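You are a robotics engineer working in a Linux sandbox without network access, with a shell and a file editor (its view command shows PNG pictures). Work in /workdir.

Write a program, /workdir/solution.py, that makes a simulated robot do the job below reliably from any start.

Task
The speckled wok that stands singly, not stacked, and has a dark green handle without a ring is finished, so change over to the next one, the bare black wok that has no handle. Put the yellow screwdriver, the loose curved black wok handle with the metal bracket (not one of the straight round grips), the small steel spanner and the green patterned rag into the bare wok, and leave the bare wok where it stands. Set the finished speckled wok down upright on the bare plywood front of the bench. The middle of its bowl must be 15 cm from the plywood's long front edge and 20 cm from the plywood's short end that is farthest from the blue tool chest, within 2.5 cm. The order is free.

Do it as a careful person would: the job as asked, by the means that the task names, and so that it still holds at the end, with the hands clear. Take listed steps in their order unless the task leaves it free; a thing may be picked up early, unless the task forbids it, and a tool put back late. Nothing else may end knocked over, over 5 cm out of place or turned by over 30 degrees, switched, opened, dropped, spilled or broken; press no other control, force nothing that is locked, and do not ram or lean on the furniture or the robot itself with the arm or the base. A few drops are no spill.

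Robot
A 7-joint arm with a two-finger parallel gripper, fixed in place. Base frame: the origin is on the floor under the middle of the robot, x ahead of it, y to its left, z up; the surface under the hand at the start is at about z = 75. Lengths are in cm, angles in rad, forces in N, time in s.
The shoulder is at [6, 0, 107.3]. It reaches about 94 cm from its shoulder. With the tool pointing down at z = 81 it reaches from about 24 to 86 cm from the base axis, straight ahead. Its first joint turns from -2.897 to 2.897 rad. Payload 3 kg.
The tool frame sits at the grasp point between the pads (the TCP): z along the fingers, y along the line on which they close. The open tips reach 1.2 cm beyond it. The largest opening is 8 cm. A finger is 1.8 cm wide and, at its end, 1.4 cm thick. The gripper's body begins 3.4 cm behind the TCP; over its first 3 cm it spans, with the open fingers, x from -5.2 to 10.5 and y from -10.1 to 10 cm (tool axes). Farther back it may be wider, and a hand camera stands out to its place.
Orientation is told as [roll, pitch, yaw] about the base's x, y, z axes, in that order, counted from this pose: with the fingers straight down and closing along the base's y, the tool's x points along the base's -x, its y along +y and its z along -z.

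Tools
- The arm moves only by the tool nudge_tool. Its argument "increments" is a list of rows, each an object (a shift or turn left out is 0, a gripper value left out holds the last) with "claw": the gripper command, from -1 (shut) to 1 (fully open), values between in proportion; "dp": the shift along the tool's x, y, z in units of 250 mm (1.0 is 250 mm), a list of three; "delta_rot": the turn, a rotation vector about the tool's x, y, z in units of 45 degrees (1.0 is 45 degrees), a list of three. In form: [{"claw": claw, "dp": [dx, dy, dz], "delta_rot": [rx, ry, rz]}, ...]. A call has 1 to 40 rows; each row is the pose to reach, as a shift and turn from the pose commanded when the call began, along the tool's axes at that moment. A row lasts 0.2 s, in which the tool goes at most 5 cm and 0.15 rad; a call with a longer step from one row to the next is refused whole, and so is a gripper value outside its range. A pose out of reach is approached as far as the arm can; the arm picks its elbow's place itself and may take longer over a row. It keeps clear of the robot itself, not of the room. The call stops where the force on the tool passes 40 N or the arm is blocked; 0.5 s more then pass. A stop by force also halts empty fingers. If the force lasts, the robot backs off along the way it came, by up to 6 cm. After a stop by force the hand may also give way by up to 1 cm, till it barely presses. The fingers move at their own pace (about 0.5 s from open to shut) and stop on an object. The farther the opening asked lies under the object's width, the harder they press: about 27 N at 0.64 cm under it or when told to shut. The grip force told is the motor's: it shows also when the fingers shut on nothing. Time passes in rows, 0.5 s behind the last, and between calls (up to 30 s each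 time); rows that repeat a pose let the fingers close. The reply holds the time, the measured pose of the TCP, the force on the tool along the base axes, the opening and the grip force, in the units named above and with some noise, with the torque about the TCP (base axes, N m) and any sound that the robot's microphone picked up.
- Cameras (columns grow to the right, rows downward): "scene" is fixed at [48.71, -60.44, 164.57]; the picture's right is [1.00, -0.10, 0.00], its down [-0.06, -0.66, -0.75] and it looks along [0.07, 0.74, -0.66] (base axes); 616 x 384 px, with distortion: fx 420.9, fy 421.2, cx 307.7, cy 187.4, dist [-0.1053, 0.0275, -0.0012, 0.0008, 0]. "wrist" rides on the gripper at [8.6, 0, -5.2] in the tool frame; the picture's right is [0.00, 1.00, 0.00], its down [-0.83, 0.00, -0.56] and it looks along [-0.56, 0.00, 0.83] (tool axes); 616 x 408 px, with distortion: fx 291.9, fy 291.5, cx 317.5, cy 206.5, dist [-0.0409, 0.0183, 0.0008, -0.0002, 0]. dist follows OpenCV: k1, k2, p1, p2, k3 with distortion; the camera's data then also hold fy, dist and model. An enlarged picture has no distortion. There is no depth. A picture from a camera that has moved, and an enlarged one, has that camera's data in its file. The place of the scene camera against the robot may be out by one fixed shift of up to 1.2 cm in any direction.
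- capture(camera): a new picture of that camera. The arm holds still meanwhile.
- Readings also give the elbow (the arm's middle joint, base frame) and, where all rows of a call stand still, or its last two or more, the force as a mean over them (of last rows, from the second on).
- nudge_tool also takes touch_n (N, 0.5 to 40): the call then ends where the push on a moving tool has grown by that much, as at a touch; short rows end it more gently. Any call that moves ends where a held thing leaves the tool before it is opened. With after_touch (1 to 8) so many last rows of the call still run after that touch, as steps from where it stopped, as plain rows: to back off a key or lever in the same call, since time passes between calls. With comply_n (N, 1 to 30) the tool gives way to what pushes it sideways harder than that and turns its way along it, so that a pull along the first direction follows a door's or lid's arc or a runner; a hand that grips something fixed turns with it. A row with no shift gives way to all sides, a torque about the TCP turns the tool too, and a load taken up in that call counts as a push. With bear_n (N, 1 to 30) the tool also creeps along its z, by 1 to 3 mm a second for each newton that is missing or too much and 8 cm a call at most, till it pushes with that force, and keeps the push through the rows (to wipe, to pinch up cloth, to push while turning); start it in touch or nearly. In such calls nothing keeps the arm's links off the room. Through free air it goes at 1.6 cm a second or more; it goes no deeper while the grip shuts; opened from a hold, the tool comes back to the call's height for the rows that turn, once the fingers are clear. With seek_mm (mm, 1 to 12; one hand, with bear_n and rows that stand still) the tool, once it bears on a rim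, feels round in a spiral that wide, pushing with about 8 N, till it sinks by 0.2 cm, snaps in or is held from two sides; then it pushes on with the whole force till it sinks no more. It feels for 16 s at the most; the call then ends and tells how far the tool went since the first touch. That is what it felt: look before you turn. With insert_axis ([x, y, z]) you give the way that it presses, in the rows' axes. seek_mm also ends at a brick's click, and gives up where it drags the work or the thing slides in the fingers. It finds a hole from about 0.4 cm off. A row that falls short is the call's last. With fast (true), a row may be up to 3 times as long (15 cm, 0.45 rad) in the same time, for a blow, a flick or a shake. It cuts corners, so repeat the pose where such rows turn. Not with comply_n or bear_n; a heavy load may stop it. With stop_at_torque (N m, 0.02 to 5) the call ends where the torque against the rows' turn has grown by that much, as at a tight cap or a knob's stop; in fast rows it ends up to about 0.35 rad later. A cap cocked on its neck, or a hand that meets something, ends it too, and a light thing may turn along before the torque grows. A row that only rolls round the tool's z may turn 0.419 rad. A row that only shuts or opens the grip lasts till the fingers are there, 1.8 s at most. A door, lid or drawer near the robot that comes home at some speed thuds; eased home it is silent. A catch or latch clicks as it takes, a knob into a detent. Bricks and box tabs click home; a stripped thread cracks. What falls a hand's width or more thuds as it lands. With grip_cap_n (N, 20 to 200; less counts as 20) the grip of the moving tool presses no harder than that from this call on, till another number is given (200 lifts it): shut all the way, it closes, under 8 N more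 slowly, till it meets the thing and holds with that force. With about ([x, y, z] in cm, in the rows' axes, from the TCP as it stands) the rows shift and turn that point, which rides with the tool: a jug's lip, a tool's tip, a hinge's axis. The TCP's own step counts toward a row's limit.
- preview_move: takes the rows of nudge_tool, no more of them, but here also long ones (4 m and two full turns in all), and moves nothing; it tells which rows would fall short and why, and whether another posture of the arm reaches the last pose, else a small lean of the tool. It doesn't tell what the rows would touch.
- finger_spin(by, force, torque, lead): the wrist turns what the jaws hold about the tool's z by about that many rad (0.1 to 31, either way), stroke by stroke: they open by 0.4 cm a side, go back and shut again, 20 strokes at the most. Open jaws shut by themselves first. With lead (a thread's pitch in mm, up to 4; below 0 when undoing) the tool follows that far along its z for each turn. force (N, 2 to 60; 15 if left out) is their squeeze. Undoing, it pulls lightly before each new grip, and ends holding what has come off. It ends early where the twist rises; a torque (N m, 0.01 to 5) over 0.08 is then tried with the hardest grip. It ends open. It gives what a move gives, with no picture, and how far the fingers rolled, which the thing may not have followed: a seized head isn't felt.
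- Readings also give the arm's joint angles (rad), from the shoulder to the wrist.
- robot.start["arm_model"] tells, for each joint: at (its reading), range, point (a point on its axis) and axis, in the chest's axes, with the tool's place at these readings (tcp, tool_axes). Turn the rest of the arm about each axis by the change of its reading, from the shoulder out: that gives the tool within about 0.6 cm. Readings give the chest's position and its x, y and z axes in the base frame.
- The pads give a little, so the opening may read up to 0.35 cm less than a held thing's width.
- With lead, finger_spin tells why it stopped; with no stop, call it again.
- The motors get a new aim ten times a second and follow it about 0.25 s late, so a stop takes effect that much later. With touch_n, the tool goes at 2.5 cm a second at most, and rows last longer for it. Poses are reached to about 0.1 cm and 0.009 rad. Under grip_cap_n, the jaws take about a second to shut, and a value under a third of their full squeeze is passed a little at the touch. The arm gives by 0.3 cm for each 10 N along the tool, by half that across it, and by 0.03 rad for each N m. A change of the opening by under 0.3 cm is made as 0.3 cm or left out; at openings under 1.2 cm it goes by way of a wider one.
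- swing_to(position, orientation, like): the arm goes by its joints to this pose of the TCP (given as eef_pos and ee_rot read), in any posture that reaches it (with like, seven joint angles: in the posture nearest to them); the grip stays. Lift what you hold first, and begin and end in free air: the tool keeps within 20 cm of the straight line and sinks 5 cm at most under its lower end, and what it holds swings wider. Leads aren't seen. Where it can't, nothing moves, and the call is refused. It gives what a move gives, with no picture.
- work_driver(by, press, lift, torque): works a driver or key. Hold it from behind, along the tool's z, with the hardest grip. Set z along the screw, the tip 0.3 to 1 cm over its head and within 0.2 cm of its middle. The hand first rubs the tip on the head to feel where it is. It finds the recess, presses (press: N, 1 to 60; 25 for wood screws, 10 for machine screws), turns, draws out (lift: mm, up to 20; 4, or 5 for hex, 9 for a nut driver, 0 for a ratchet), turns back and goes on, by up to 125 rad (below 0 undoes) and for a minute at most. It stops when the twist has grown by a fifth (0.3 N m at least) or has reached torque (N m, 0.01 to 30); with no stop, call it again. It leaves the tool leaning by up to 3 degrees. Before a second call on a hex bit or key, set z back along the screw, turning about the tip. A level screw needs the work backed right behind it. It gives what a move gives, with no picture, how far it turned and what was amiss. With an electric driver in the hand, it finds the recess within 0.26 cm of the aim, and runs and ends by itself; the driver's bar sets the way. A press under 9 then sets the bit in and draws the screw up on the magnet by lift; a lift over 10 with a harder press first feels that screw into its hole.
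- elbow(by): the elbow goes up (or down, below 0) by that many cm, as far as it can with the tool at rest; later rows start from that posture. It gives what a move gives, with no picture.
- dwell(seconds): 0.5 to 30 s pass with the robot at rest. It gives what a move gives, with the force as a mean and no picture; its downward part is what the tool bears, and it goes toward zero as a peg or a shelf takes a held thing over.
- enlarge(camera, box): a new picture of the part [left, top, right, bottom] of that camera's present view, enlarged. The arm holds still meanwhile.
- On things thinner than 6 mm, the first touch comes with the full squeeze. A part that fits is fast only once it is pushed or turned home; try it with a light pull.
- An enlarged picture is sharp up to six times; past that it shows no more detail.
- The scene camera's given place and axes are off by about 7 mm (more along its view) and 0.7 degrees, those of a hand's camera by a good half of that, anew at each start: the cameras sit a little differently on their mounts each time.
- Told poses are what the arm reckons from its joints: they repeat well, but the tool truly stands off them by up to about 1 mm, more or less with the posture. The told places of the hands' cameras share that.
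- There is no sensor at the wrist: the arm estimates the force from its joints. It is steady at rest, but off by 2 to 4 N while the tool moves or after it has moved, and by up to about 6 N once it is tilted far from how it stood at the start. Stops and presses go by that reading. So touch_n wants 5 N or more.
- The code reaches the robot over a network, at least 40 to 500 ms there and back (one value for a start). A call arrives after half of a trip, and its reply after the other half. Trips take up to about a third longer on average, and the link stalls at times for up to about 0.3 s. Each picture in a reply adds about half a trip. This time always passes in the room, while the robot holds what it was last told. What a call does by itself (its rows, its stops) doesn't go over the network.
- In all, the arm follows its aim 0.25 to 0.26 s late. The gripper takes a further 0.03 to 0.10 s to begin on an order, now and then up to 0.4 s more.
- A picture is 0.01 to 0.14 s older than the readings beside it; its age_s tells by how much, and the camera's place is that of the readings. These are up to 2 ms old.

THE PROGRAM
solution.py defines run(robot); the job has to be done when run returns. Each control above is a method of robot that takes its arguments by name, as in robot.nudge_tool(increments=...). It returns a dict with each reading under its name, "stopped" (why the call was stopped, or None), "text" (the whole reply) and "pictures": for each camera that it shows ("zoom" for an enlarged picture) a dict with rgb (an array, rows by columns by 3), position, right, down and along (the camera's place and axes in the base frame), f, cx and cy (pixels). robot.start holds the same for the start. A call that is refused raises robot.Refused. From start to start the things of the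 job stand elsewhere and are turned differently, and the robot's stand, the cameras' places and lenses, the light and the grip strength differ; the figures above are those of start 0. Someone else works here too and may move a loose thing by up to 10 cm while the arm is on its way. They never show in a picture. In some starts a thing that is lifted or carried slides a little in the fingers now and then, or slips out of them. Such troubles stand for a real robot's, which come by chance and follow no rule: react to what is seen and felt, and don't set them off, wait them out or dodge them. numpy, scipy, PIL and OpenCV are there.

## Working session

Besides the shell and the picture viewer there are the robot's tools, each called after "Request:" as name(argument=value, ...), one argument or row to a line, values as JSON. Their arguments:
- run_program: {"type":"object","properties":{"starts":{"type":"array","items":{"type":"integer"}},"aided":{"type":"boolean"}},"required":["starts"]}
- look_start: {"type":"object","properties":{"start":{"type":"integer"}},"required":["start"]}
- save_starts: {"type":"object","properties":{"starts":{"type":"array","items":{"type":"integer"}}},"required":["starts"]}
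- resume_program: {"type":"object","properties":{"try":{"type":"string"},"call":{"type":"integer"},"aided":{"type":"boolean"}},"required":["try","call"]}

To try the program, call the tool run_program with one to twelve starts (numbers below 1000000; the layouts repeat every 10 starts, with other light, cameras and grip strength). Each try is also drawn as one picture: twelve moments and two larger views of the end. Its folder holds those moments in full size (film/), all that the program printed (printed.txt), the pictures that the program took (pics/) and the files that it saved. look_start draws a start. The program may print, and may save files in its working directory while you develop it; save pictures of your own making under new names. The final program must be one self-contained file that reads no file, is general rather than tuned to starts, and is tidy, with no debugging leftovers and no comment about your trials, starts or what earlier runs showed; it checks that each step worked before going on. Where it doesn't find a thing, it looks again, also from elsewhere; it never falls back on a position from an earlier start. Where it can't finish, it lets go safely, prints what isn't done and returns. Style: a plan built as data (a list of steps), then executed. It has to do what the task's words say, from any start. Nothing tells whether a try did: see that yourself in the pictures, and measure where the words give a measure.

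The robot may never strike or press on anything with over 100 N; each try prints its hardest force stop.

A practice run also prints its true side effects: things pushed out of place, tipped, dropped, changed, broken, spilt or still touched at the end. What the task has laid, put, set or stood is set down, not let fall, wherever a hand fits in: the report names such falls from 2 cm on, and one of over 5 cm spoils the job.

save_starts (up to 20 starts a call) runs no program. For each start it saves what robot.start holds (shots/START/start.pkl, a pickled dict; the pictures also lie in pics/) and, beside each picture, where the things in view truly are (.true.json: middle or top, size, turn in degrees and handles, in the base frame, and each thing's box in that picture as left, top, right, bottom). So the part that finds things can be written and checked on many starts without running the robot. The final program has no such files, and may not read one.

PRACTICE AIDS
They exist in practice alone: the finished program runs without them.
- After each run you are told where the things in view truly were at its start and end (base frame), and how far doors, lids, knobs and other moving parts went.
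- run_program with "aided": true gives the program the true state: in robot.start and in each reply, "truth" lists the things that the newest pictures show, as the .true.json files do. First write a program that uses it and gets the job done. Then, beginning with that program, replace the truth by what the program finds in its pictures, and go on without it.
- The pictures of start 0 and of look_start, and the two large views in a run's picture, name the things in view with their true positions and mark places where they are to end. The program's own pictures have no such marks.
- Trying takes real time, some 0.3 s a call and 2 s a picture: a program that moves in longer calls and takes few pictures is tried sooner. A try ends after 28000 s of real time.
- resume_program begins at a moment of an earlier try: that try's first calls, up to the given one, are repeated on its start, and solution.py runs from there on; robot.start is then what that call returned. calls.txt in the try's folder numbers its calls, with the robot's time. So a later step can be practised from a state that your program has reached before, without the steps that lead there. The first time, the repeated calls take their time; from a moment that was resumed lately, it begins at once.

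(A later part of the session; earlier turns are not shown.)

```bash
cd /workdir/dev; wc -l p_*.py; cat p_head.py p_arm.py p_job.py
```

```text
  191 p_arm.py
   80 p_bench.py
   39 p_clear.py
   16 p_head.py
  311 p_job.py
  108 p_outline.py
  172 p_scene.py
  137 p_things.py
  106 p_view.py
  135 p_wok.py
 1295 total
"""Change over from the finished speckled wok to the bare one.

Lengths are in cm and angles in rad, in the robot's base frame.
"""
import math
from dataclasses import dataclass, replace
from itertools import product
from typing import Callable

import cv2
import numpy as np
from scipy import fft, ndimage, optimize
from scipy.spatial.transform import Rotation

UP = np.array([0.0, 0.0, 1.0])
BENCH_Z = 75.0


# ------------------------------------------------------------------ geometry

TOOL_DOWN = np.diag([-1.0, 1.0, -1.0])
CAMERA_AT = np.array([8.6, 0.0, -5.2])
CAMERA_PITCH = 0.597
TIP = 1.2


class Failed(Exception):
    """A step did not work."""


def wrap(angle):
    return (angle + math.pi) % (2 * math.pi) - math.pi


def heading(angle):
    return np.array([math.cos(angle), math.sin(angle), 0.0])


def bearing(vector):
    return math.atan2(vector[1], vector[0])


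def at_height(point, z):
    return np.array([point[0], point[1], z], float)


def flat_distance(a, b):
    return math.hypot(a[0] - b[0], a[1] - b[1])


def tool_axes(yaw, pitch=0.0, roll=0.0):
    """Tool axes for a hand that faces `yaw`, with its camera behind it."""
    return Rotation.from_euler("xyz", [roll, pitch, yaw]).as_matrix() @ TOOL_DOWN


def tool_angles(axes):
    roll, pitch, yaw = Rotation.from_matrix(axes @ TOOL_DOWN).as_euler("xyz")
    return yaw, pitch, roll


class Kinematics:
    """The arm's chain, for choosing poses and postures that it reaches with ease."""

    def __init__(self, start):
        model = start["arm_model"]
        chest, axes = np.array(start["chest position"]), np.array(start["chest axes"]).T
        self.zero = np.array(model["at"])
        self.low, self.high = np.array(model["range"]).T
        self.points = np.array(model["point"]) @ axes.T + chest
        self.axes = np.array(model["axis"]) @ axes.T
        self.axes /= np.linalg.norm(self.axes, axis=1, keepdims=True)
        self.tcp = axes @ np.array(model["tcp"]) + chest
        self.tool = Rotation.from_matrix(axes @ np.array(model["tool_axes"]).T).as_matrix()
        self.shoulder = self.points[1]

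    def forward(self, joints):
        turn, shift, points, axes = np.eye(3), np.zeros(3), [], []
        for point, axis, angle in zip(self.points, self.axes, joints - self.zero):
            points.append(turn @ point + shift)
            axes.append(turn @ axis)
            own = cv2.Rodrigues(axis * angle)[0]
            shift = shift + turn @ (point - own @ point)
            turn = turn @ own
        tcp, axes = turn @ self.tcp + shift, np.array(axes)
        jacobian = np.vstack([np.cross(axes, tcp - np.array(points)).T / 30.0, axes.T])
        return tcp, turn @ self.tool, jacobian

    def twist(self, position, axes):
        """The hand's yaw against the arm's bearing, counted within the wrist's range."""
        middle = -(self.low[6] + self.high[6]) / 2
        return wrap(tool_angles(axes)[0] - bearing(position - self.shoulder) - middle) + middle

    def solve(self, position, axes):
        """An elbow-up posture for this pose, or None if it lies too near the arm's limits."""
        joints = np.array([bearing(position - self.shoulder), 0.3, 0.0, 1.8, 0.0, 1.1,
                           -self.twist(position, axes)])
        low, high = self.low + 0.06, self.high - 0.06
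        low[3] = 0.55
        for step in range(70):
            tcp, tool, jacobian = self.forward(joints)
            miss = np.concatenate([(position - tcp) / 30.0, cv2.Rodrigues(axes @ tool.T)[0].ravel()])
            if step > 8 and np.linalg.norm(miss) < 2e-3:
                return joints
            inverse = jacobian.T @ np.linalg.inv(jacobian @ jacobian.T + 2e-3 * np.eye(6))
            ease = -joints * np.array([0, 0, 0.4, 0, 0.1, 0, 0]) * (step < 25)
            change = inverse @ miss + ease - inverse @ (jacobian @ ease)
            joints = np.clip(joints + change / max(1.0, np.abs(change).max() / 0.4), low, high)
        return None


# ----------------------------------------------------------------------- arm

class Arm:
    """Moves to poses in the base frame, and keeps the newest readings."""

    def __init__(self, robot):
        self.robot = robot
        self.chain = Kinematics(robot.start)
        self.claw = 1.0
        self.note(robot.start)

    def note(self, reply):
        self.position = np.array(reply["eef_pos"], float)
        roll, pitch, yaw = reply["ee_rot"]
        self.axes = tool_axes(yaw, pitch, roll)
        self.joints = np.array(reply["joint angles"], float)
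        self.force = np.array(reply["ft_force"], float)
        self.opening, self.squeeze = reply["opening"], reply["grip_force"]
        self.stopped = reply["stopped"]
        return self.stopped is None

    def path(self, position, axes, pace):
        """Poses from here to there, eased at both ends, with the wrist inside its range."""
        start = np.array(tool_angles(self.axes))
        turn = np.array(tool_angles(axes)) - start
        turn[0] = (wrap(bearing(position - self.chain.shoulder) - bearing(self.position - self.chain.shoulder))
                   + self.chain.twist(position, axes) - self.chain.twist(self.position, self.axes))
        shift = position - self.position
        count = max(1, math.ceil(1.3 * max(np.linalg.norm(shift) / pace, np.abs(turn).sum() / 0.13)))
        shares = np.arange(1, count + 1) / count
        shares -= 0.28 * np.sin(2 * math.pi * shares) / (2 * math.pi)
        return [(self.position + share * shift, tool_axes(*(start + share * turn))) for share in shares]

    def follow(self, poses, **options):
        """Run through the poses; False if the arm was stopped on the way."""
        while poses:
            rows = []
            for position, axes in poses[:40]:
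                turn = Rotation.from_matrix(self.axes.T @ axes).as_rotvec()
                if rows and np.linalg.norm(turn) > 2.6:
                    break
                rows.append({"claw": self.claw,
                             "dp": (self.axes.T @ (position - self.position) / 25.0).tolist(),
                             "delta_rot": (turn / (math.pi / 4)).tolist()})
            poses = poses[len(rows):]
            if not self.note(self.robot.nudge_tool(increments=rows, **options)):
                return False
        return True

    def move(self, position, axes=None, pace=4.0, **options):
        axes = self.axes if axes is None else axes
        return self.follow(self.path(np.array(position, float), axes, pace), **options)

    def go(self, position, axes=None, pace=4.0):
        """A move that has to arrive."""
        if not self.move(position, axes, pace):
            raise Failed(f"the arm was stopped ({self.stopped})")

    def feel_down(self, position, axes, highest):
        """Go down gently until the hand touches something or arrives; True if it ends at `highest` or lower."""
        slow_from = at_height(position, highest + 1.0)
        for touch in (6, 8):
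            if self.position[2] < slow_from[2] + 0.3 or self.move(slow_from, axes, pace=0.5, touch_n=touch):
                self.move(position, axes, pace=0.3, touch_n=touch)
            if self.position[2] <= highest:
                return True
            self.move(self.position + 0.8 * UP, axes, pace=0.5)
        return False

    def fingers(self, opening, rows=2, **options):
        self.claw = float(np.clip(opening / 4.0 - 1.0, -1.0, 1.0))
        return self.note(self.robot.nudge_tool(increments=[{"claw": self.claw}] * rows, **options))

    def rise(self, z):
        if self.position[2] < z - 0.5:
            return self.move(at_height(self.position, z))
        return True

    def reaches(self, position, axes):
        return self.chain.solve(position, axes) is not None

    def travel(self, position, axes):
        """Take the empty hand through free air to a pose, arriving with the elbow up."""
        posture = self.chain.solve(position, axes)
        if posture is None:
            raise Failed("a pose is out of reach")
        yaw, pitch, roll = tool_angles(axes)
        try:
            self.note(self.robot.swing_to(position=position.tolist(), orientation=[roll, pitch, yaw],
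                                          like=posture.tolist()))
        except self.robot.Refused:
            self.move(position, axes)
        if self.stopped:
            raise Failed(f"the arm was stopped ({self.stopped})")

    def picture(self):
        return self.robot.capture(camera="wrist")["pictures"]["wrist"]


# ----------------------------------------------------------------------- job

CARRY_Z = 90.0
CLEAR_Z = 98.0
ATTEMPTS = 6


@dataclass
class Thing:
    """How a small thing is found, taken and laid into the bare wok."""
    name: str
    find: Callable
    heights: tuple  # levels at which it is looked for
    least: float  # score from which a sighting counts
    opening: float  # of the fingers on the way down
    held: tuple  # range of the opening while it is held
    above: float  # height of the grasp over the sighting
    flat: bool  # taken with the finger tips down on its support
    shifts: tuple  # grasps along it, from the sighting
    skews: tuple  # grasps turned from square; the fingers straighten it
    middle: float  # from the sighting to its middle, along it
    lane: float  # its place in the wok, sideways from the middle
    rests: float  # height at which it comes to rest there


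class Job:
    """The steps of the job; each checks its own result and raises Failed if it cannot get there."""

    def __init__(self, robot):
        self.arm = Arm(robot)
        self.scene = Scene(self.arm)
        self.taken_from = None

    def let_go(self):
        """Put back what the hand holds, and take the hand up."""
        arm = self.arm
        if self.taken_from and arm.opening > 0.15:
            position, axes = self.taken_from
            if flat_distance(position, arm.position) > 2 and arm.position[2] > CARRY_Z - 1:
                arm.move(at_height(position, CARRY_Z), axes, pace=2)
            arm.move(at_height(arm.position, position[2]), pace=0.3, touch_n=8)
            arm.fingers(arm.opening + 2.0, rows=3)
        self.taken_from = None
        arm.rise(CLEAR_Z)
        if arm.opening < 7.5:
            arm.fingers(8.0)

    def survey(self):
        self.arm.rise(110)
        self.scene.survey()

    # small things

    def put_in(self, thing):
        """Lay a thing into the bare wok, wherever it is or ends up on the way."""
        hints, blocked, trouble, unconfirmed = [], [], "", None
        for _ in range(ATTEMPTS):
            seen, views = self.scene.locate(thing, hints)
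            if not seen:
                raise Failed("it was not found")
            if self.in_bare_wok(seen, views):
                return
            hints = [seen.place]
            try:
                position, axes = self.choose_grasp(thing, seen, views, blocked)
                if not self.approach(thing, seen, position, axes) and not (
                        unconfirmed and flat_distance(unconfirmed.place, seen.place) < 0.6):
                    unconfirmed = seen
                    raise Failed("it is no longer where it was seen")
                blocked.append((position, axes))
                self.take(thing, position, axes)
                blocked.pop()
                ahead = (seen.place + thing.middle * heading(seen.yaw) - position) @ heading(seen.yaw)
                self.lay(thing, ahead * np.sign(math.cos(seen.yaw - tool_angles(axes)[0])))
                if self.lies_in_wok(thing):
                    return
                hints = [at_height(self.scene.bare.centre, thing.rests)]
            except Failed as failure:
                trouble = str(failure)
                print(f"{thing.name}: {trouble}; trying again")
                if self.taken_from:
                    hints.insert(0, at_height(self.arm.position, seen.place[2]))
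            self.let_go()
        raise Failed(trouble)

    def in_bare_wok(self, seen, views):
        self.scene.bare = find_again(views, self.scene.bare) or self.scene.bare
        return flat_distance(seen.place, self.scene.bare.centre) < self.scene.bare.radius - 4

    def choose_grasp(self, thing, seen, views, blocked):
        """The reachable grasp that is squarest and keeps the hand's body best clear."""
        grounds = [(view, np.any(bench_masks(view.colours()), axis=0).astype(np.float32)) for view in views]
        woks, options = self.scene.woks, []
        for flip, skew, shift, pitch in product((0, math.pi), thing.skews, thing.shifts, (0.0, -0.25, 0.25)):
            axes = tool_axes(seen.yaw + flip + skew, pitch)
            position = seen.place + shift * heading(seen.yaw)
            tips = position + np.outer([-1, 1], axes[:, 1]) * (thing.opening / 2 + 0.7)
            position[2] = max(seen.place[2] + thing.above, ground(tips, woks).max() + TIP)
            gap = clearance(position, axes, woks)
            cost = (1.5 * abs(skew) + 0.2 * abs(shift) + 5 * abs(pitch) + 1.5 * max(0, 1.5 - gap) + 4 * (gap < 0.3)
                    + 8 * crowding(position, axes, grounds) + 0.15 * abs(self.arm.chain.twist(position, axes) - 0.3)
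                    + sum(4 for place, turn in blocked
                          if flat_distance(place, position) < 2.5 and np.linalg.norm(turn - axes) < 0.4))
            options.append((cost, position, axes))
        for _, position, axes in sorted(options, key=lambda option: option[0]):
            if self.arm.reaches(position, axes) and self.arm.reaches(at_height(position, CARRY_Z + 3), axes):
                return position, axes
        raise Failed("it is out of reach")

    def approach(self, thing, seen, position, axes):
        """Bring the open fingers over the grasp, and tell whether the thing still lies there."""
        self.arm.travel(at_height(position, CARRY_Z + 3), axes)
        self.arm.fingers(thing.opening)
        self.arm.go(at_height(position, max(position[2] + 7, BENCH_Z + 10)), axes)
        again = thing.find([self.scene.view()], seen.place, 4, [seen.place[2]], self.scene.woks)
        if not again or again.score < 0.7 * thing.least:
            return False
        offset = again.place - seen.place
        return (abs(offset @ heading(seen.yaw)) < 2.0 and abs(offset @ heading(seen.yaw + math.pi / 2)) < 0.8
                and abs(math.sin(again.yaw - seen.yaw)) < 0.2)

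    def holds(self, thing):
        return thing.held[0] < self.arm.opening < thing.held[1]

    def take(self, thing, position, axes):
        """Feel down to the grasp, shut the fingers and lift."""
        arm = self.arm
        if not arm.feel_down(position - 0.45 * thing.flat * UP, axes, position[2] + (0.5 if thing.flat else 0.9)):
            raise Failed("the hand met something on its way down")
        if arm.stopped:
            arm.move(arm.position + 0.12 * UP, axes)
        arm.fingers(0.0, rows=5)
        self.taken_from = arm.position, axes
        if not self.holds(thing):
            raise Failed("the fingers did not get it")
        arm.move(at_height(position, CARRY_Z), axes, pace=2)
        if arm.stopped or not self.holds(thing):
            raise Failed("it was lost while lifting")

    def lay(self, thing, ahead):
        """Carry the thing, whose middle lies so far ahead of the fingers, into the bare wok and let it go low."""
        arm, scene = self.arm, self.scene
        lengthwise = bearing(scene.back)
        yaw = min((lengthwise, lengthwise + math.pi),
                  key=lambda angle: abs(arm.chain.twist(scene.bare.centre, tool_axes(angle)) - 0.3))
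        axes = tool_axes(yaw)
        offset = thing.lane * scene.along - np.clip(0.6 * ahead, -2, 2) * heading(yaw)
        arm.go(at_height(scene.bare.centre + offset, CARRY_Z), axes, pace=3)
        spot = scene.find_bare().centre + offset
        if flat_distance(spot, arm.position) > 0.3 or arm.position[2] > CARRY_Z + 1:
            arm.go(at_height(spot, CARRY_Z), axes, pace=3)
        if not self.holds(thing):
            raise Failed("it was lost on the way")
        if not arm.feel_down(at_height(spot, BENCH_Z + 1.2), axes, thing.rests + 3.0) and self.holds(thing):
            raise Failed("it could not be lowered into the wok")
        arm.fingers(max(arm.opening + 1.6, thing.opening / 2), rows=3)
        self.taken_from = None
        arm.move(arm.position + 3 * UP, axes, pace=1)
        self.let_go()

    def lies_in_wok(self, thing):
        views = [self.scene.view()]
        seen = thing.find(views, self.scene.bare.centre, 8, [thing.rests], self.scene.woks)
        return bool(seen) and seen.score >= 0.8 * thing.least and self.in_bare_wok(seen, views)

    # the finished wok

    def move_wok(self):
        """Draw the finished wok clear of its neighbours, carry it to its place, and set it right if need be."""
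        scene, trouble = self.scene, "it did not come to its place"
        expected, carried = scene.finished.centre, False
        for _ in range(ATTEMPTS + 3):
            wok = scene.find_finished(expected)
            way = scene.goal - wok.centre
            miss = np.linalg.norm(way)
            if miss < 1.2:
                return
            crowded = (wok.centre - scene.seam) @ scene.back > 12 or clearance(
                *self.handle_grasp(wok.centre, wok.handle), scene.others + [scene.bare]) < 1.5
            try:
                if miss < 5 or (crowded and miss > 12):
                    expected = self.draw(wok, way * min(1.0, 10 / miss))
                else:
                    expected = self.carry(wok, scene.goal)
            except Failed as failure:
                trouble = str(failure)
                print(f"speckled wok: {trouble}; trying again")
                expected = wok.centre + (arm_shift(self.taken_from, self.arm) if self.taken_from else 0)
            self.let_go()
        raise Failed(trouble)

    @staticmethod
    def handle_grasp(centre, handle):
        """Deep across the handle's root, leaning so that the hand's body bears on the handle."""
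        return at_height(centre + 18.9 * heading(handle), BENCH_Z + 5.8), tool_axes(handle, 0.3)

    def reach_in(self, wok, position, axes, opening, held):
        """Check from above that the wok still stands there, go in along the fingers and shut them."""
        arm = self.arm
        arm.travel(position - 15 * axes[:, 2], axes)
        arm.fingers(opening)
        again = fit_rim([self.scene.view()], wok.centre, (wok.radius, wok.depth))
        if not again or again.share < 0.4 or flat_distance(again.centre, wok.centre) > 0.9:
            raise Failed("it is no longer where it was seen")
        arm.go(position - 6 * axes[:, 2], axes)
        if not arm.move(position, axes, pace=0.5, touch_n=12) and np.linalg.norm(arm.position - position) > 0.7:
            arm.move(position - 10 * axes[:, 2], axes)
            raise Failed("the hand met something on its way down")
        arm.fingers(0.0, rows=5)
        self.taken_from = arm.position, axes
        if not held[0] < arm.opening < held[1]:
            raise Failed("the fingers did not get it")

    def back_out(self, opening):
        self.arm.fingers(opening, rows=3)
        self.taken_from = None
        self.arm.move(self.arm.position - 14 * self.arm.axes[:, 2])

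    def draw(self, wok, shift):
        """Slide the wok over the bench by its rim; returns where it should then stand."""
        arm, options = self.arm, []
        for pushing, side, aside in product((0, 1), (1, -1), (0.0, -0.4, 0.4)):
            spoke = bearing(shift) + pushing * math.pi + aside
            position = at_height(wok.centre + (wok.radius - 0.3) * heading(spoke), BENCH_Z + wok.depth - 0.9)
            axes = tool_axes(spoke - side * math.pi / 2, 0.0, -0.4 * side)
            poses = [position - 15 * axes[:, 2], position, position + shift]
            if abs(wrap(spoke - wok.handle)) > 0.8 and all(arm.reaches(pose, axes) for pose in poses):
                gap = min(clearance(pose, axes, self.scene.others + [self.scene.bare]) for pose in poses)
                cost = 1.5 * pushing + 2 * abs(aside) - 2 * gap + 0.2 * abs(arm.chain.twist(position, axes) - 0.3)
                options.append((cost, position, axes))
        if not options:
            raise Failed("its rim is out of reach")
        _, position, axes = min(options, key=lambda option: option[0])
        self.reach_in(wok, position, axes, 4.0, (0.1, 1.5))
        arm.move(position + shift + 0.3 * UP, axes, pace=min(1.0, np.linalg.norm(shift) / 5))
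        self.back_out(4.0)
        return wok.centre + shift

    def carry(self, wok, goal):
        """Lift the wok by its handle, carry it low to the goal and set it down; returns where it should stand."""
        arm, lift = self.arm, 3.2 * UP
        position, axes = self.handle_grasp(wok.centre, wok.handle)
        for turn in (0.0, 0.3, -0.3, 0.6, -0.6, 1.0, -1.0, 1.5, -1.5):
            end, end_axes = self.handle_grasp(goal, wok.handle + turn)
            tail = goal + (wok.radius + 18) * heading(wok.handle + turn)
            if arm.reaches(end, end_axes) and all(flat_distance(tail, other.centre) > other.radius + 2
                                                  for other in self.scene.others + [self.scene.bare]):
                break
        else:
            raise Failed("there is no room for its handle at the new place")
        self.reach_in(wok, position, axes, 5.5, (1.7, 3.3))
        arm.go(position + lift, axes, pace=0.7)
        arm.go(end + lift, end_axes, pace=1.5)
        arm.move(end, end_axes, pace=0.5)
        self.back_out(5.5)
        return goal


def arm_shift(taken_from, arm):
    return at_height(arm.position - taken_from[0], 0.0)


# ---------------------------------------------------------------------- plan

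SPANNER = Thing("spanner", find_spanner, heights=(75.35,), least=0.6, opening=4.5, held=(0.25, 1.9), above=0.85,
                flat=True, shifts=(0.0, -1.5, 1.5, -2.5, 2.5), skews=(0.0, -0.3, 0.3, -0.55, 0.55, -0.8, 0.8),
                middle=0.0, lane=-0.5, rests=75.6)
SCREWDRIVER = Thing("screwdriver", find_screwdriver, heights=tuple(np.arange(75.8, 84, 0.4)), least=0.7, opening=5.0,
                    held=(1.2, 2.8), above=-0.5, flat=False, shifts=(0.0, -1.5), skews=(0.0, -0.3, 0.3),
                    middle=3.5, lane=2.0, rests=77.2)
LOOSE_HANDLE = Thing("loose handle", find_handle, heights=tuple(np.arange(76.5, 85, 1.4)), least=0.67, opening=5.0,
                     held=(1.2, 3.5), above=-0.25, flat=False, shifts=(0.0, -1.5, 1.5), skews=(0.0, -0.3, 0.3),
                     middle=-1.5, lane=-2.3, rests=79.3)
RAG = Thing("rag", find_rag, heights=tuple(np.arange(75.4, 84, 0.6)), least=0.4, opening=7.5, held=(0.12, 5.0),
            above=0.8, flat=True, shifts=(0.0, -1.5, 1.5, -3.0, 3.0), skews=(0.0, -0.3, 0.3),
            middle=0.0, lane=2.0, rests=79.5)

# The spanner lies on the plywood, the screwdriver in the finished wok, and that wok and the handle hem in the rag.
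PLAN = [("put the spanner into the bare wok", Job.put_in, SPANNER),
        ("put the screwdriver into the bare wok", Job.put_in, SCREWDRIVER),
        ("set the speckled wok on the plywood", Job.move_wok),
        ("put the loose handle into the bare wok", Job.put_in, LOOSE_HANDLE),
        ("put the rag into the bare wok", Job.put_in, RAG),
        ("check the speckled wok's place", Job.move_wok)]


def execute(job, steps):
    """Carry out the steps in order; returns those that did not work."""
    left = []
    for step in steps:
        name, action, *arguments = step
        try:
            action(job, *arguments)
            print(f"done: {name}")
        except (Failed, job.arm.robot.Refused) as failure:
            print(f"failed: {name}: {failure}")
            left.append(step)
        job.let_go()
    return left


def run(robot):
    job, survey = Job(robot), [("survey the bench", Job.survey)]
    if execute(job, execute(job, survey)):
        left = PLAN
    else:
        left = execute(job, execute(job, PLAN))
    for name, *_ in left:
        print(f"NOT DONE: {name}")
```

```bash
cd /workdir/dev; cat p_view.py p_outline.py p_things.py
```

```text
# ------------------------------------------------------------------ pictures

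class Patch:
    """A level grid of places on or over the bench."""

    def __init__(self, centre, reach, cell, turn=0.0):
        self.centre, self.cell, self.turn = at_height(centre, 0.0), cell, turn
        columns, rows = np.round(np.broadcast_to(reach, 2) / cell).astype(int)
        across, along = np.mgrid[-rows:rows + 1, -columns:columns + 1, 0:1][:2] * cell
        self.points = self.centre + along * heading(turn) + across * heading(turn + math.pi / 2)
        self.shape = self.points.shape[:2]


class Mount:
    """The hand camera's errors: how it sits on the hand, and its colour cast."""

    def __init__(self):
        self.error = np.zeros(6)
        self.cast = np.zeros(3, np.float32)


class View:
    """One picture of the hand camera, with the fingers masked out."""

    def __init__(self, picture, tcp, tool, opening, mount):
        self.picture, self.mount = picture, mount
        self.told = np.array([picture["right"], picture["down"], picture["along"]], float).T
        self.logs = np.log(picture["rgb"].astype(np.float32) + 12.0)
        self.grey = np.log(picture["rgb"].astype(np.float32).mean(axis=2) + 12.0)
        self.free = np.ones(self.grey.shape, np.float32)
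        pad = [(x, y, z) for x in (-1.1, 1.1) for y in (-0.3, 1.6) for z in (-1.2, 1.45)]
        stem = [(x, y, z) for x in (-1.3, 1.3) for y, z in ((0.2, -0.6), (1.8, -0.2), (0.4, -3.2), (3.0, -3.0))]
        for side in (-1, 1):
            for part in (pad, stem):
                corners = (np.array(part) + [0, opening / 2, 0]) * [1, side, 1]
                outline = cv2.convexHull(self.project(tcp + corners @ tool.T).astype(np.int32))
                cv2.fillConvexPoly(self.free, outline, 0.0)

    def pose(self, error=None):
        error = self.mount.error if error is None else error
        return self.picture["position"] + self.told @ error[:3], self.told @ cv2.Rodrigues(error[3:])[0]

    def distort(self, x, y):
        k1, k2, p1, p2, k3 = self.picture.get("dist", np.zeros(5))
        r2 = x * x + y * y
        gain = 1 + r2 * (k1 + r2 * (k2 + r2 * k3))
        return (x * gain + 2 * p1 * x * y + p2 * (r2 + 2 * x * x),
                y * gain + p1 * (r2 + 2 * y * y) + 2 * p2 * x * y)

    def project(self, points):
        position, axes = self.pose()
        local = (points - position) @ axes
        depth = np.maximum(local[..., 2], 1e-3)
        x, y = self.distort(np.clip(local[..., 0] / depth, -3, 3), np.clip(local[..., 1] / depth, -3, 3))
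        f = self.picture["f"]
        return np.stack([self.picture["cx"] + f * x, self.picture["cy"] + self.picture.get("fy", f) * y], axis=-1)

    def rays(self, pixels):
        """Lines of sight through these pixels, in the camera's own axes."""
        f = self.picture["f"]
        seen = (np.asarray(pixels, float) - [self.picture["cx"], self.picture["cy"]]) / [f, self.picture.get("fy", f)]
        true = seen.copy()
        for _ in range(4):
            true += seen - np.stack(self.distort(true[..., 0], true[..., 1]), axis=-1)
        return np.concatenate([true, np.ones_like(true[..., :1])], axis=-1)

    def on_level(self, rays, z, error=None):
        position, axes = self.pose(error)
        rays = rays @ axes.T
        return position + rays * ((z - position[2]) / rays[..., 2])[..., None]

    def sample(self, image, points):
        """The image's values at these places (rows by columns by 3), and which of them are in sight."""
        pixels = self.project(points).astype(np.float32)
        values = cv2.remap(image, pixels, None, cv2.INTER_LINEAR, borderMode=cv2.BORDER_REPLICATE)
        return values, cv2.remap(self.free, pixels, None, cv2.INTER_LINEAR) > 0.99

    def level(self, image, patch, z):
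        """The image laid onto a patch at height z, smoothed to the patch's cells."""
        size = patch.cell * self.picture["f"] / np.linalg.norm(self.pose()[0] - at_height(patch.centre, z))
        if size > 1.5:
            image = cv2.GaussianBlur(image, (0, 0), 0.4 * size)
        return self.sample(image, patch.points + z * UP)

    def colours(self):
        """Red against green, blue against green and brightness, as logarithms, free of the colour cast."""
        logs = cv2.GaussianBlur(self.logs, (0, 0), 0.8) - self.mount.cast
        return np.dstack([logs[..., 0] - logs[..., 1], logs[..., 2] - logs[..., 1], self.grey])

    def cast(self):
        """The colour cast, as it shows on the grey fingers."""
        fingers = ndimage.binary_erosion(self.free < 0.5, iterations=6)
        logs = self.logs[fingers & (self.grey >= np.percentile(self.grey[fingers], 60))]
        return np.median(logs - logs[:, 1:2], axis=0)


def correlate(image, kernel):
    return cv2.filter2D(image.astype(np.float32), -1, kernel.astype(np.float32), borderType=cv2.BORDER_CONSTANT)


def peaks(score, spacing, least):
    """Row and column of the score's local maxima, best first."""
    found = np.argwhere((score == ndimage.maximum_filter(score, spacing)) & (score > least))
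    return sorted(map(tuple, found), key=lambda cell: -score[cell])


# ------------------------------------------------------------------ outlines

class Outline:
    """The edges by which a thing is known from above. A pose is x, y, z, yaw and slope."""

    def __init__(self, strokes):
        """Each stroke is a line through corners; all strokes count alike, so small features tell as much as long sides."""
        points, ways, owners = [], [], []
        for owner, corners in enumerate(strokes):
            corners = np.array(corners, float)
            for start, step in zip(corners, np.diff(corners, axis=0)):
                length = np.linalg.norm(step)
                count = math.ceil(length / 0.6)
                points += [start + step * (index + 0.5) / count for index in range(count)]
                ways += [step / length] * count
                owners += [owner] * count
        self.points, self.ways = np.array(points), np.array(ways)
        self.strokes = np.eye(len(strokes))[owners] / np.bincount(owners)

    def laid(self, poses):
        turns = Rotation.from_euler("ZY", poses[:, 3:]).as_matrix().transpose(0, 2, 1)
        return poses[:, None, :3] + self.points @ turns, self.ways @ turns


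def arc(x, z, radius, first, last):
    return [(x + radius * math.cos(angle), radius * math.sin(angle), z) for angle in np.linspace(first, last, 6)]


def both_sides(*strokes):
    return [[(x, side * y, z) for x, y, z in corners] for corners in strokes for side in (-1, 1)]


def edge_field(logs, sigma):
    """Crisp edges as complex numbers: up to about 1 in size, at twice the angle of the edge's normal."""
    smooth = cv2.GaussianBlur(logs, (0, 0), sigma)
    slope = (cv2.Sobel(smooth, -1, 1, 0) + 1j * cv2.Sobel(smooth, -1, 0, 1)) * np.float32(sigma / 3.2)
    square = (slope ** 2).mean(axis=2)
    real, imaginary, energy = (cv2.GaussianBlur(part, (0, 0), sigma)
                               for part in (square.real, square.imag, (np.abs(slope) ** 2).mean(axis=2)))
    around = cv2.GaussianBlur(energy, (0, 0), 3 * sigma)
    return (real + 1j * imaginary) / (0.3 * energy + 1.1 * around + 0.05 ** 2)


def rater(outline, views, place, blur):
    """A function that tells for many poses near `place` how well the outline lies on the views' edges."""
    fields = []
    for view in views:
        sigma = max(0.8, blur * view.picture["f"] / np.linalg.norm(view.pose()[0] - place))
        field = edge_field(view.logs, sigma) * cv2.erode(view.free, np.ones((5, 5)))
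        fields.append(np.dstack([field.real, field.imag]).astype(np.float32))

    def rate(poses):
        points, ways = outline.laid(poses)
        total, sight = 0.0, 0.0
        for view, field in zip(views, fields):
            values, seen = view.sample(field, points)
            way = (view.project(points + 0.1 * ways) - view.project(points)) @ [1, 1j]
            match = -((values @ [1, -1j]) * way ** 2).real / (np.abs(way) ** 2 + 1e-9)
            total, sight = total + (match * seen) @ outline.strokes, sight + seen @ outline.strokes
        return (1 - np.exp(-np.maximum(total / np.maximum(sight, 0.5), -0.2) / 0.4)).mean(axis=1)

    return rate


def scan(outline, views, patch, heights, turns, count):
    """Rough poses of the outline within the patch, best first."""
    shape = [fft.next_fast_len(size + int(10 / patch.cell)) for size in patch.shape]
    spectra = []
    for z in heights:
        total, sight = np.zeros(patch.shape, np.complex64), np.zeros(patch.shape, np.float32)
        for view in views:
            logs, seen = view.level(view.logs, patch, z)
            seen = ndimage.binary_erosion(seen, iterations=2)
            total += edge_field(logs, 0.8) * seen
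            sight += seen
        spectra.append(fft.fft2(total / np.maximum(sight, 1), shape))
    spectra = np.array(spectra)
    best, found = np.full(patch.shape, -1.0), np.zeros(patch.shape + (2,))
    for turn in turns:
        points, ways = (array[0] for array in outline.laid(np.array([[0, 0, 0, turn - patch.turn, 0]])))
        kernel = np.zeros(shape, np.complex64)
        columns, rows = np.round(points[:, :2] / patch.cell).astype(int).T
        np.add.at(kernel, (rows, columns), -outline.strokes.mean(axis=1) * (ways[:, :2] @ [1, 1j]) ** 2)
        scores = fft.ifft2(spectra * fft.fft2(kernel).conj()).real[:, :patch.shape[0], :patch.shape[1]]
        for z, score in zip(heights, scores):
            found[score > best] = z, turn
            best = np.maximum(best, score)
    return [np.array([*patch.points[cell][:2], *found[cell], 0.0])
            for cell in peaks(best, int(2.5 / patch.cell), 0.1)[:count]]


def settle(outline, views, seeds, spread):
    """The best fit near any of these poses, and its score."""
    random, poses, scores = np.random.default_rng(0), np.array(seeds), None
    for blur, share, kept in ((0.2, 1.0, 3), (0.09, 0.35, 1)):
        rate, fits = rater(outline, views, poses[0, :3], blur), []
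        for pose in poses:
            width = share * np.array(spread)
            for _ in range(6):
                tries = pose + width * random.normal(size=(160, 5))
                good = tries[np.argsort(-rate(tries))[:16]]
                pose, width = good.mean(axis=0), 0.4 * width + 0.6 * good.std(axis=0)
            fits.append(pose)
        scores = rate(np.array(fits))
        poses = np.array(fits)[np.argsort(-scores)[:kept]]
    return poses[0], scores.max()


# -------------------------------------------------------------------- things

@dataclass
class Sighting:
    """Where a thing is best taken, the bearing of its length, and how well it matched."""
    place: np.ndarray
    yaw: float
    score: float


def mean_level(views, images, patch, z, shape=lambda image: image):
    """The mean of the views' images on a patch at height z, and where any of them sees it."""
    total, sight = np.zeros(patch.shape, np.float32), np.zeros(patch.shape, np.float32)
    for view, image in zip(views, images):
        values, seen = view.level(image, patch, z)
        seen = cv2.erode(seen.astype(np.uint8), np.ones((5, 5)))
        total += shape(values) * seen
        sight += seen
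    return total / np.maximum(sight, 1), sight > 0


def detail(logs):
    """How much fine detail there is around each cell: 0 on plain ground, about 1 at a strong edge."""
    fine = cv2.GaussianBlur(logs, (0, 0), 0.7) - cv2.GaussianBlur(logs, (0, 0), 1.8)
    energy = cv2.GaussianBlur((fine ** 2).mean(axis=2), (0, 0), 1.5)
    return 0.22 * np.log1p(energy / 0.012 ** 2)


def main_axis(points):
    """Middle, bearing, length and width of a blob."""
    middle = points.mean(axis=0)
    yaw = bearing(np.linalg.svd(points - middle, full_matrices=False)[2][0])
    axes = np.array([heading(yaw), heading(yaw + math.pi / 2)])
    low, high = np.percentile((points - middle) @ axes.T, [2, 98], axis=0)
    return middle + (low + high) / 2 @ axes, yaw, *(high - low)


def largest(mask, weights):
    """The connected part of the mask that holds the most weight."""
    labels, count = ndimage.label(mask)
    return labels == 1 + np.argmax(ndimage.sum(weights, labels, range(1, count + 1))) if count else mask


def coloured(views, patch, heights, reds):
    """The largest blob of a strong yellowish colour, at the height where the views agree on it best."""
    masks = [((colours[..., 1] < -0.62) & (colours[..., 0] > reds[0]) & (colours[..., 0] < reds[1])).astype(np.float32)
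             for colours in (view.colours() for view in views)]
    votes = [mean_level(views, masks, patch, z)[0] for z in heights]
    best = int(np.argmax([(vote ** 3).sum() / (vote.sum() + 20) for vote in votes]))
    mask = votes[best] > 0.55
    return mask & largest(ndimage.binary_dilation(mask, iterations=round(0.9 / patch.cell)), mask), heights[best]


def find_spanner(views, centre, reach, heights, woks):
    """The spanner: a thin bar of fine detail that stands alone, however strictly detail is counted."""
    z = np.min(heights)
    pixel = min((view.pose()[0][2] - z) / view.picture["f"] for view in views)
    patch = Patch(centre, reach + 7, max(pixel, 0.09))
    green = mean_level(views, [view.colours()[..., 0] for view in views], patch, z)[0] < -0.25
    busy, seen = mean_level(views, [view.logs for view in views], patch, z, detail)
    border, bars = ~ndimage.binary_erosion(seen, iterations=2), []
    for least in np.arange(0.15, 1.1, 0.05):
        labels = ndimage.label(busy > least)[0]
        for label, box in enumerate(ndimage.find_objects(labels), 1):
            blob = labels[box] == label
            if 4 < blob.sum() * patch.cell ** 2 < 30 and not border[box][blob].any() and green[box][blob].mean() < 0.2:
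                middle, yaw, length, width = main_axis(patch.points[box][blob])
                if 9.6 < length < 12 and width < 2.6:
                    bars.append((at_height(middle, z), yaw))
    groups = [[bar for bar in bars if flat_distance(bar[0], place) < 0.8] for place, _ in bars]
    if not groups:
        return None
    group = max(groups, key=len)
    return Sighting(*group[len(group) // 2], min(1.0, len(group) / 6))


def find_screwdriver(views, centre, reach, heights, woks):
    """The screwdriver: a yellow grip, with its shaft at one end."""
    patch = Patch(centre, reach + 10, 0.17)
    mask, z = coloured(views, patch, heights, (0.02, 0.32))
    if mask.sum() * patch.cell ** 2 < 5:
        return None
    middle, yaw, length, width = main_axis(patch.points[mask])
    strip = Patch(middle, (12, 2), 0.1, yaw)
    ridge = mean_level(views, [view.logs for view in views], strip, z, detail)[0]
    ridge = ridge[14:27].mean(axis=0) - (ridge[2:8].mean(axis=0) + ridge[-8:-2].mean(axis=0)) / 2
    if ridge[10:60].sum() > ridge[-60:-10].sum():
        yaw += math.pi
    return Sighting(at_height(middle, z) + 0.5 * heading(yaw), yaw, min(length / 8, 3.0 / width, 1.0))


def find_rag(views, centre, reach, heights, woks):
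    """The rag: lime stripes on dark cloth, with a turquoise end."""
    patch = Patch(centre, reach + 8, 0.17)
    lime, z = coloured(views, patch, heights, (-0.36, -0.03))
    if lime.sum() * patch.cell ** 2 < 2:
        return None
    colours = [view.colours() for view in views]
    dark = np.median(mean_level(views, [each[..., 2] for each in colours], patch, z)[0][lime]) - 0.35
    masks = [((each[..., 1] < -0.4) | (each[..., 0] < -0.3) | (each[..., 2] < dark)).astype(np.float32) for each in colours]
    cloth = ndimage.binary_closing(mean_level(views, masks, patch, z)[0] > 0.7, iterations=2)
    cloth &= ndimage.distance_transform_edt(~lime) * patch.cell < 4.0
    cloth = largest(ndimage.binary_opening(cloth, iterations=4) | lime, lime)
    middle, yaw, length, width = main_axis(patch.points[cloth])
    if width > 6.5:
        middle, yaw, length, width = main_axis(patch.points[lime])
    return Sighting(at_height(middle, z), yaw, min(1.0, lime.sum() * patch.cell ** 2 / 8))


GRIP_STROKES = both_sides([(-9.3, 1.2, -1.4), (-7.4, 1.25, -0.9), (-4, 1.23, 0)],
                          [(-4, 1.23, 0), (0, 1.23, 0.2), (3, 1.3, -0.1), (6.3, 1.55, -0.9)],
                          arc(-7.55, -0.6, 0.6, 0.0, math.pi), [(6.6, 0.95, -0.5), (8.0, 0.95, -0.5)])
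GRIP_STROKES += [[(-9.5, -1.0, -1.2), (-9.5, 1.0, -1.2)], [(6.45, -0.9, -0.5), (6.45, 0.9, -0.5)]]
GRIP = Outline(GRIP_STROKES)
HANDLE = Outline(GRIP_STROKES + both_sides([(8.1, 0, -0.5), (8.1, 2.3, -0.5)], [(8.8, 2.2, -1.4), (9.7, 0.3, -2.8)]))


def find_handle(views, centre, reach, heights, woks):
    """The loose handle, by the outline of its grip, hole, neck and bracket; handles on woks do not count."""
    seeds = scan(HANDLE, views, Patch(centre, reach + 10, 0.25), heights, np.arange(0, 2 * math.pi, 0.07), 8)
    seeds = [seed for seed in seeds
             if all(flat_distance(seed[:3] + (wok.radius + 8.4) * heading(seed[3]), wok.centre) > 4 for wok in woks)]
    if not seeds:
        return None
    pose, score = settle(HANDLE, views, seeds, [0.4, 0.4, 0.7, 0.05, 0.08])
    return Sighting(pose[:3] + 1.5 * heading(pose[3]), pose[3], score)


def handle_bearing(views, wok):
    """The bearing of the handle that is fixed to this wok, and how well it matched."""
    angles = np.arange(0, 2 * math.pi, 0.008)
    middles = wok.ring(angles, wok.radius + 8.4, below=0.9)[:, 0]
    poses = np.column_stack([middles, angles + math.pi, np.full(len(angles), 0.04)])
    scores = rater(GRIP, views, at_height(wok.centre, BENCH_Z + wok.depth), 0.15)(poses)
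    return wrap(angles[scores.argmax()]), scores.max()
```

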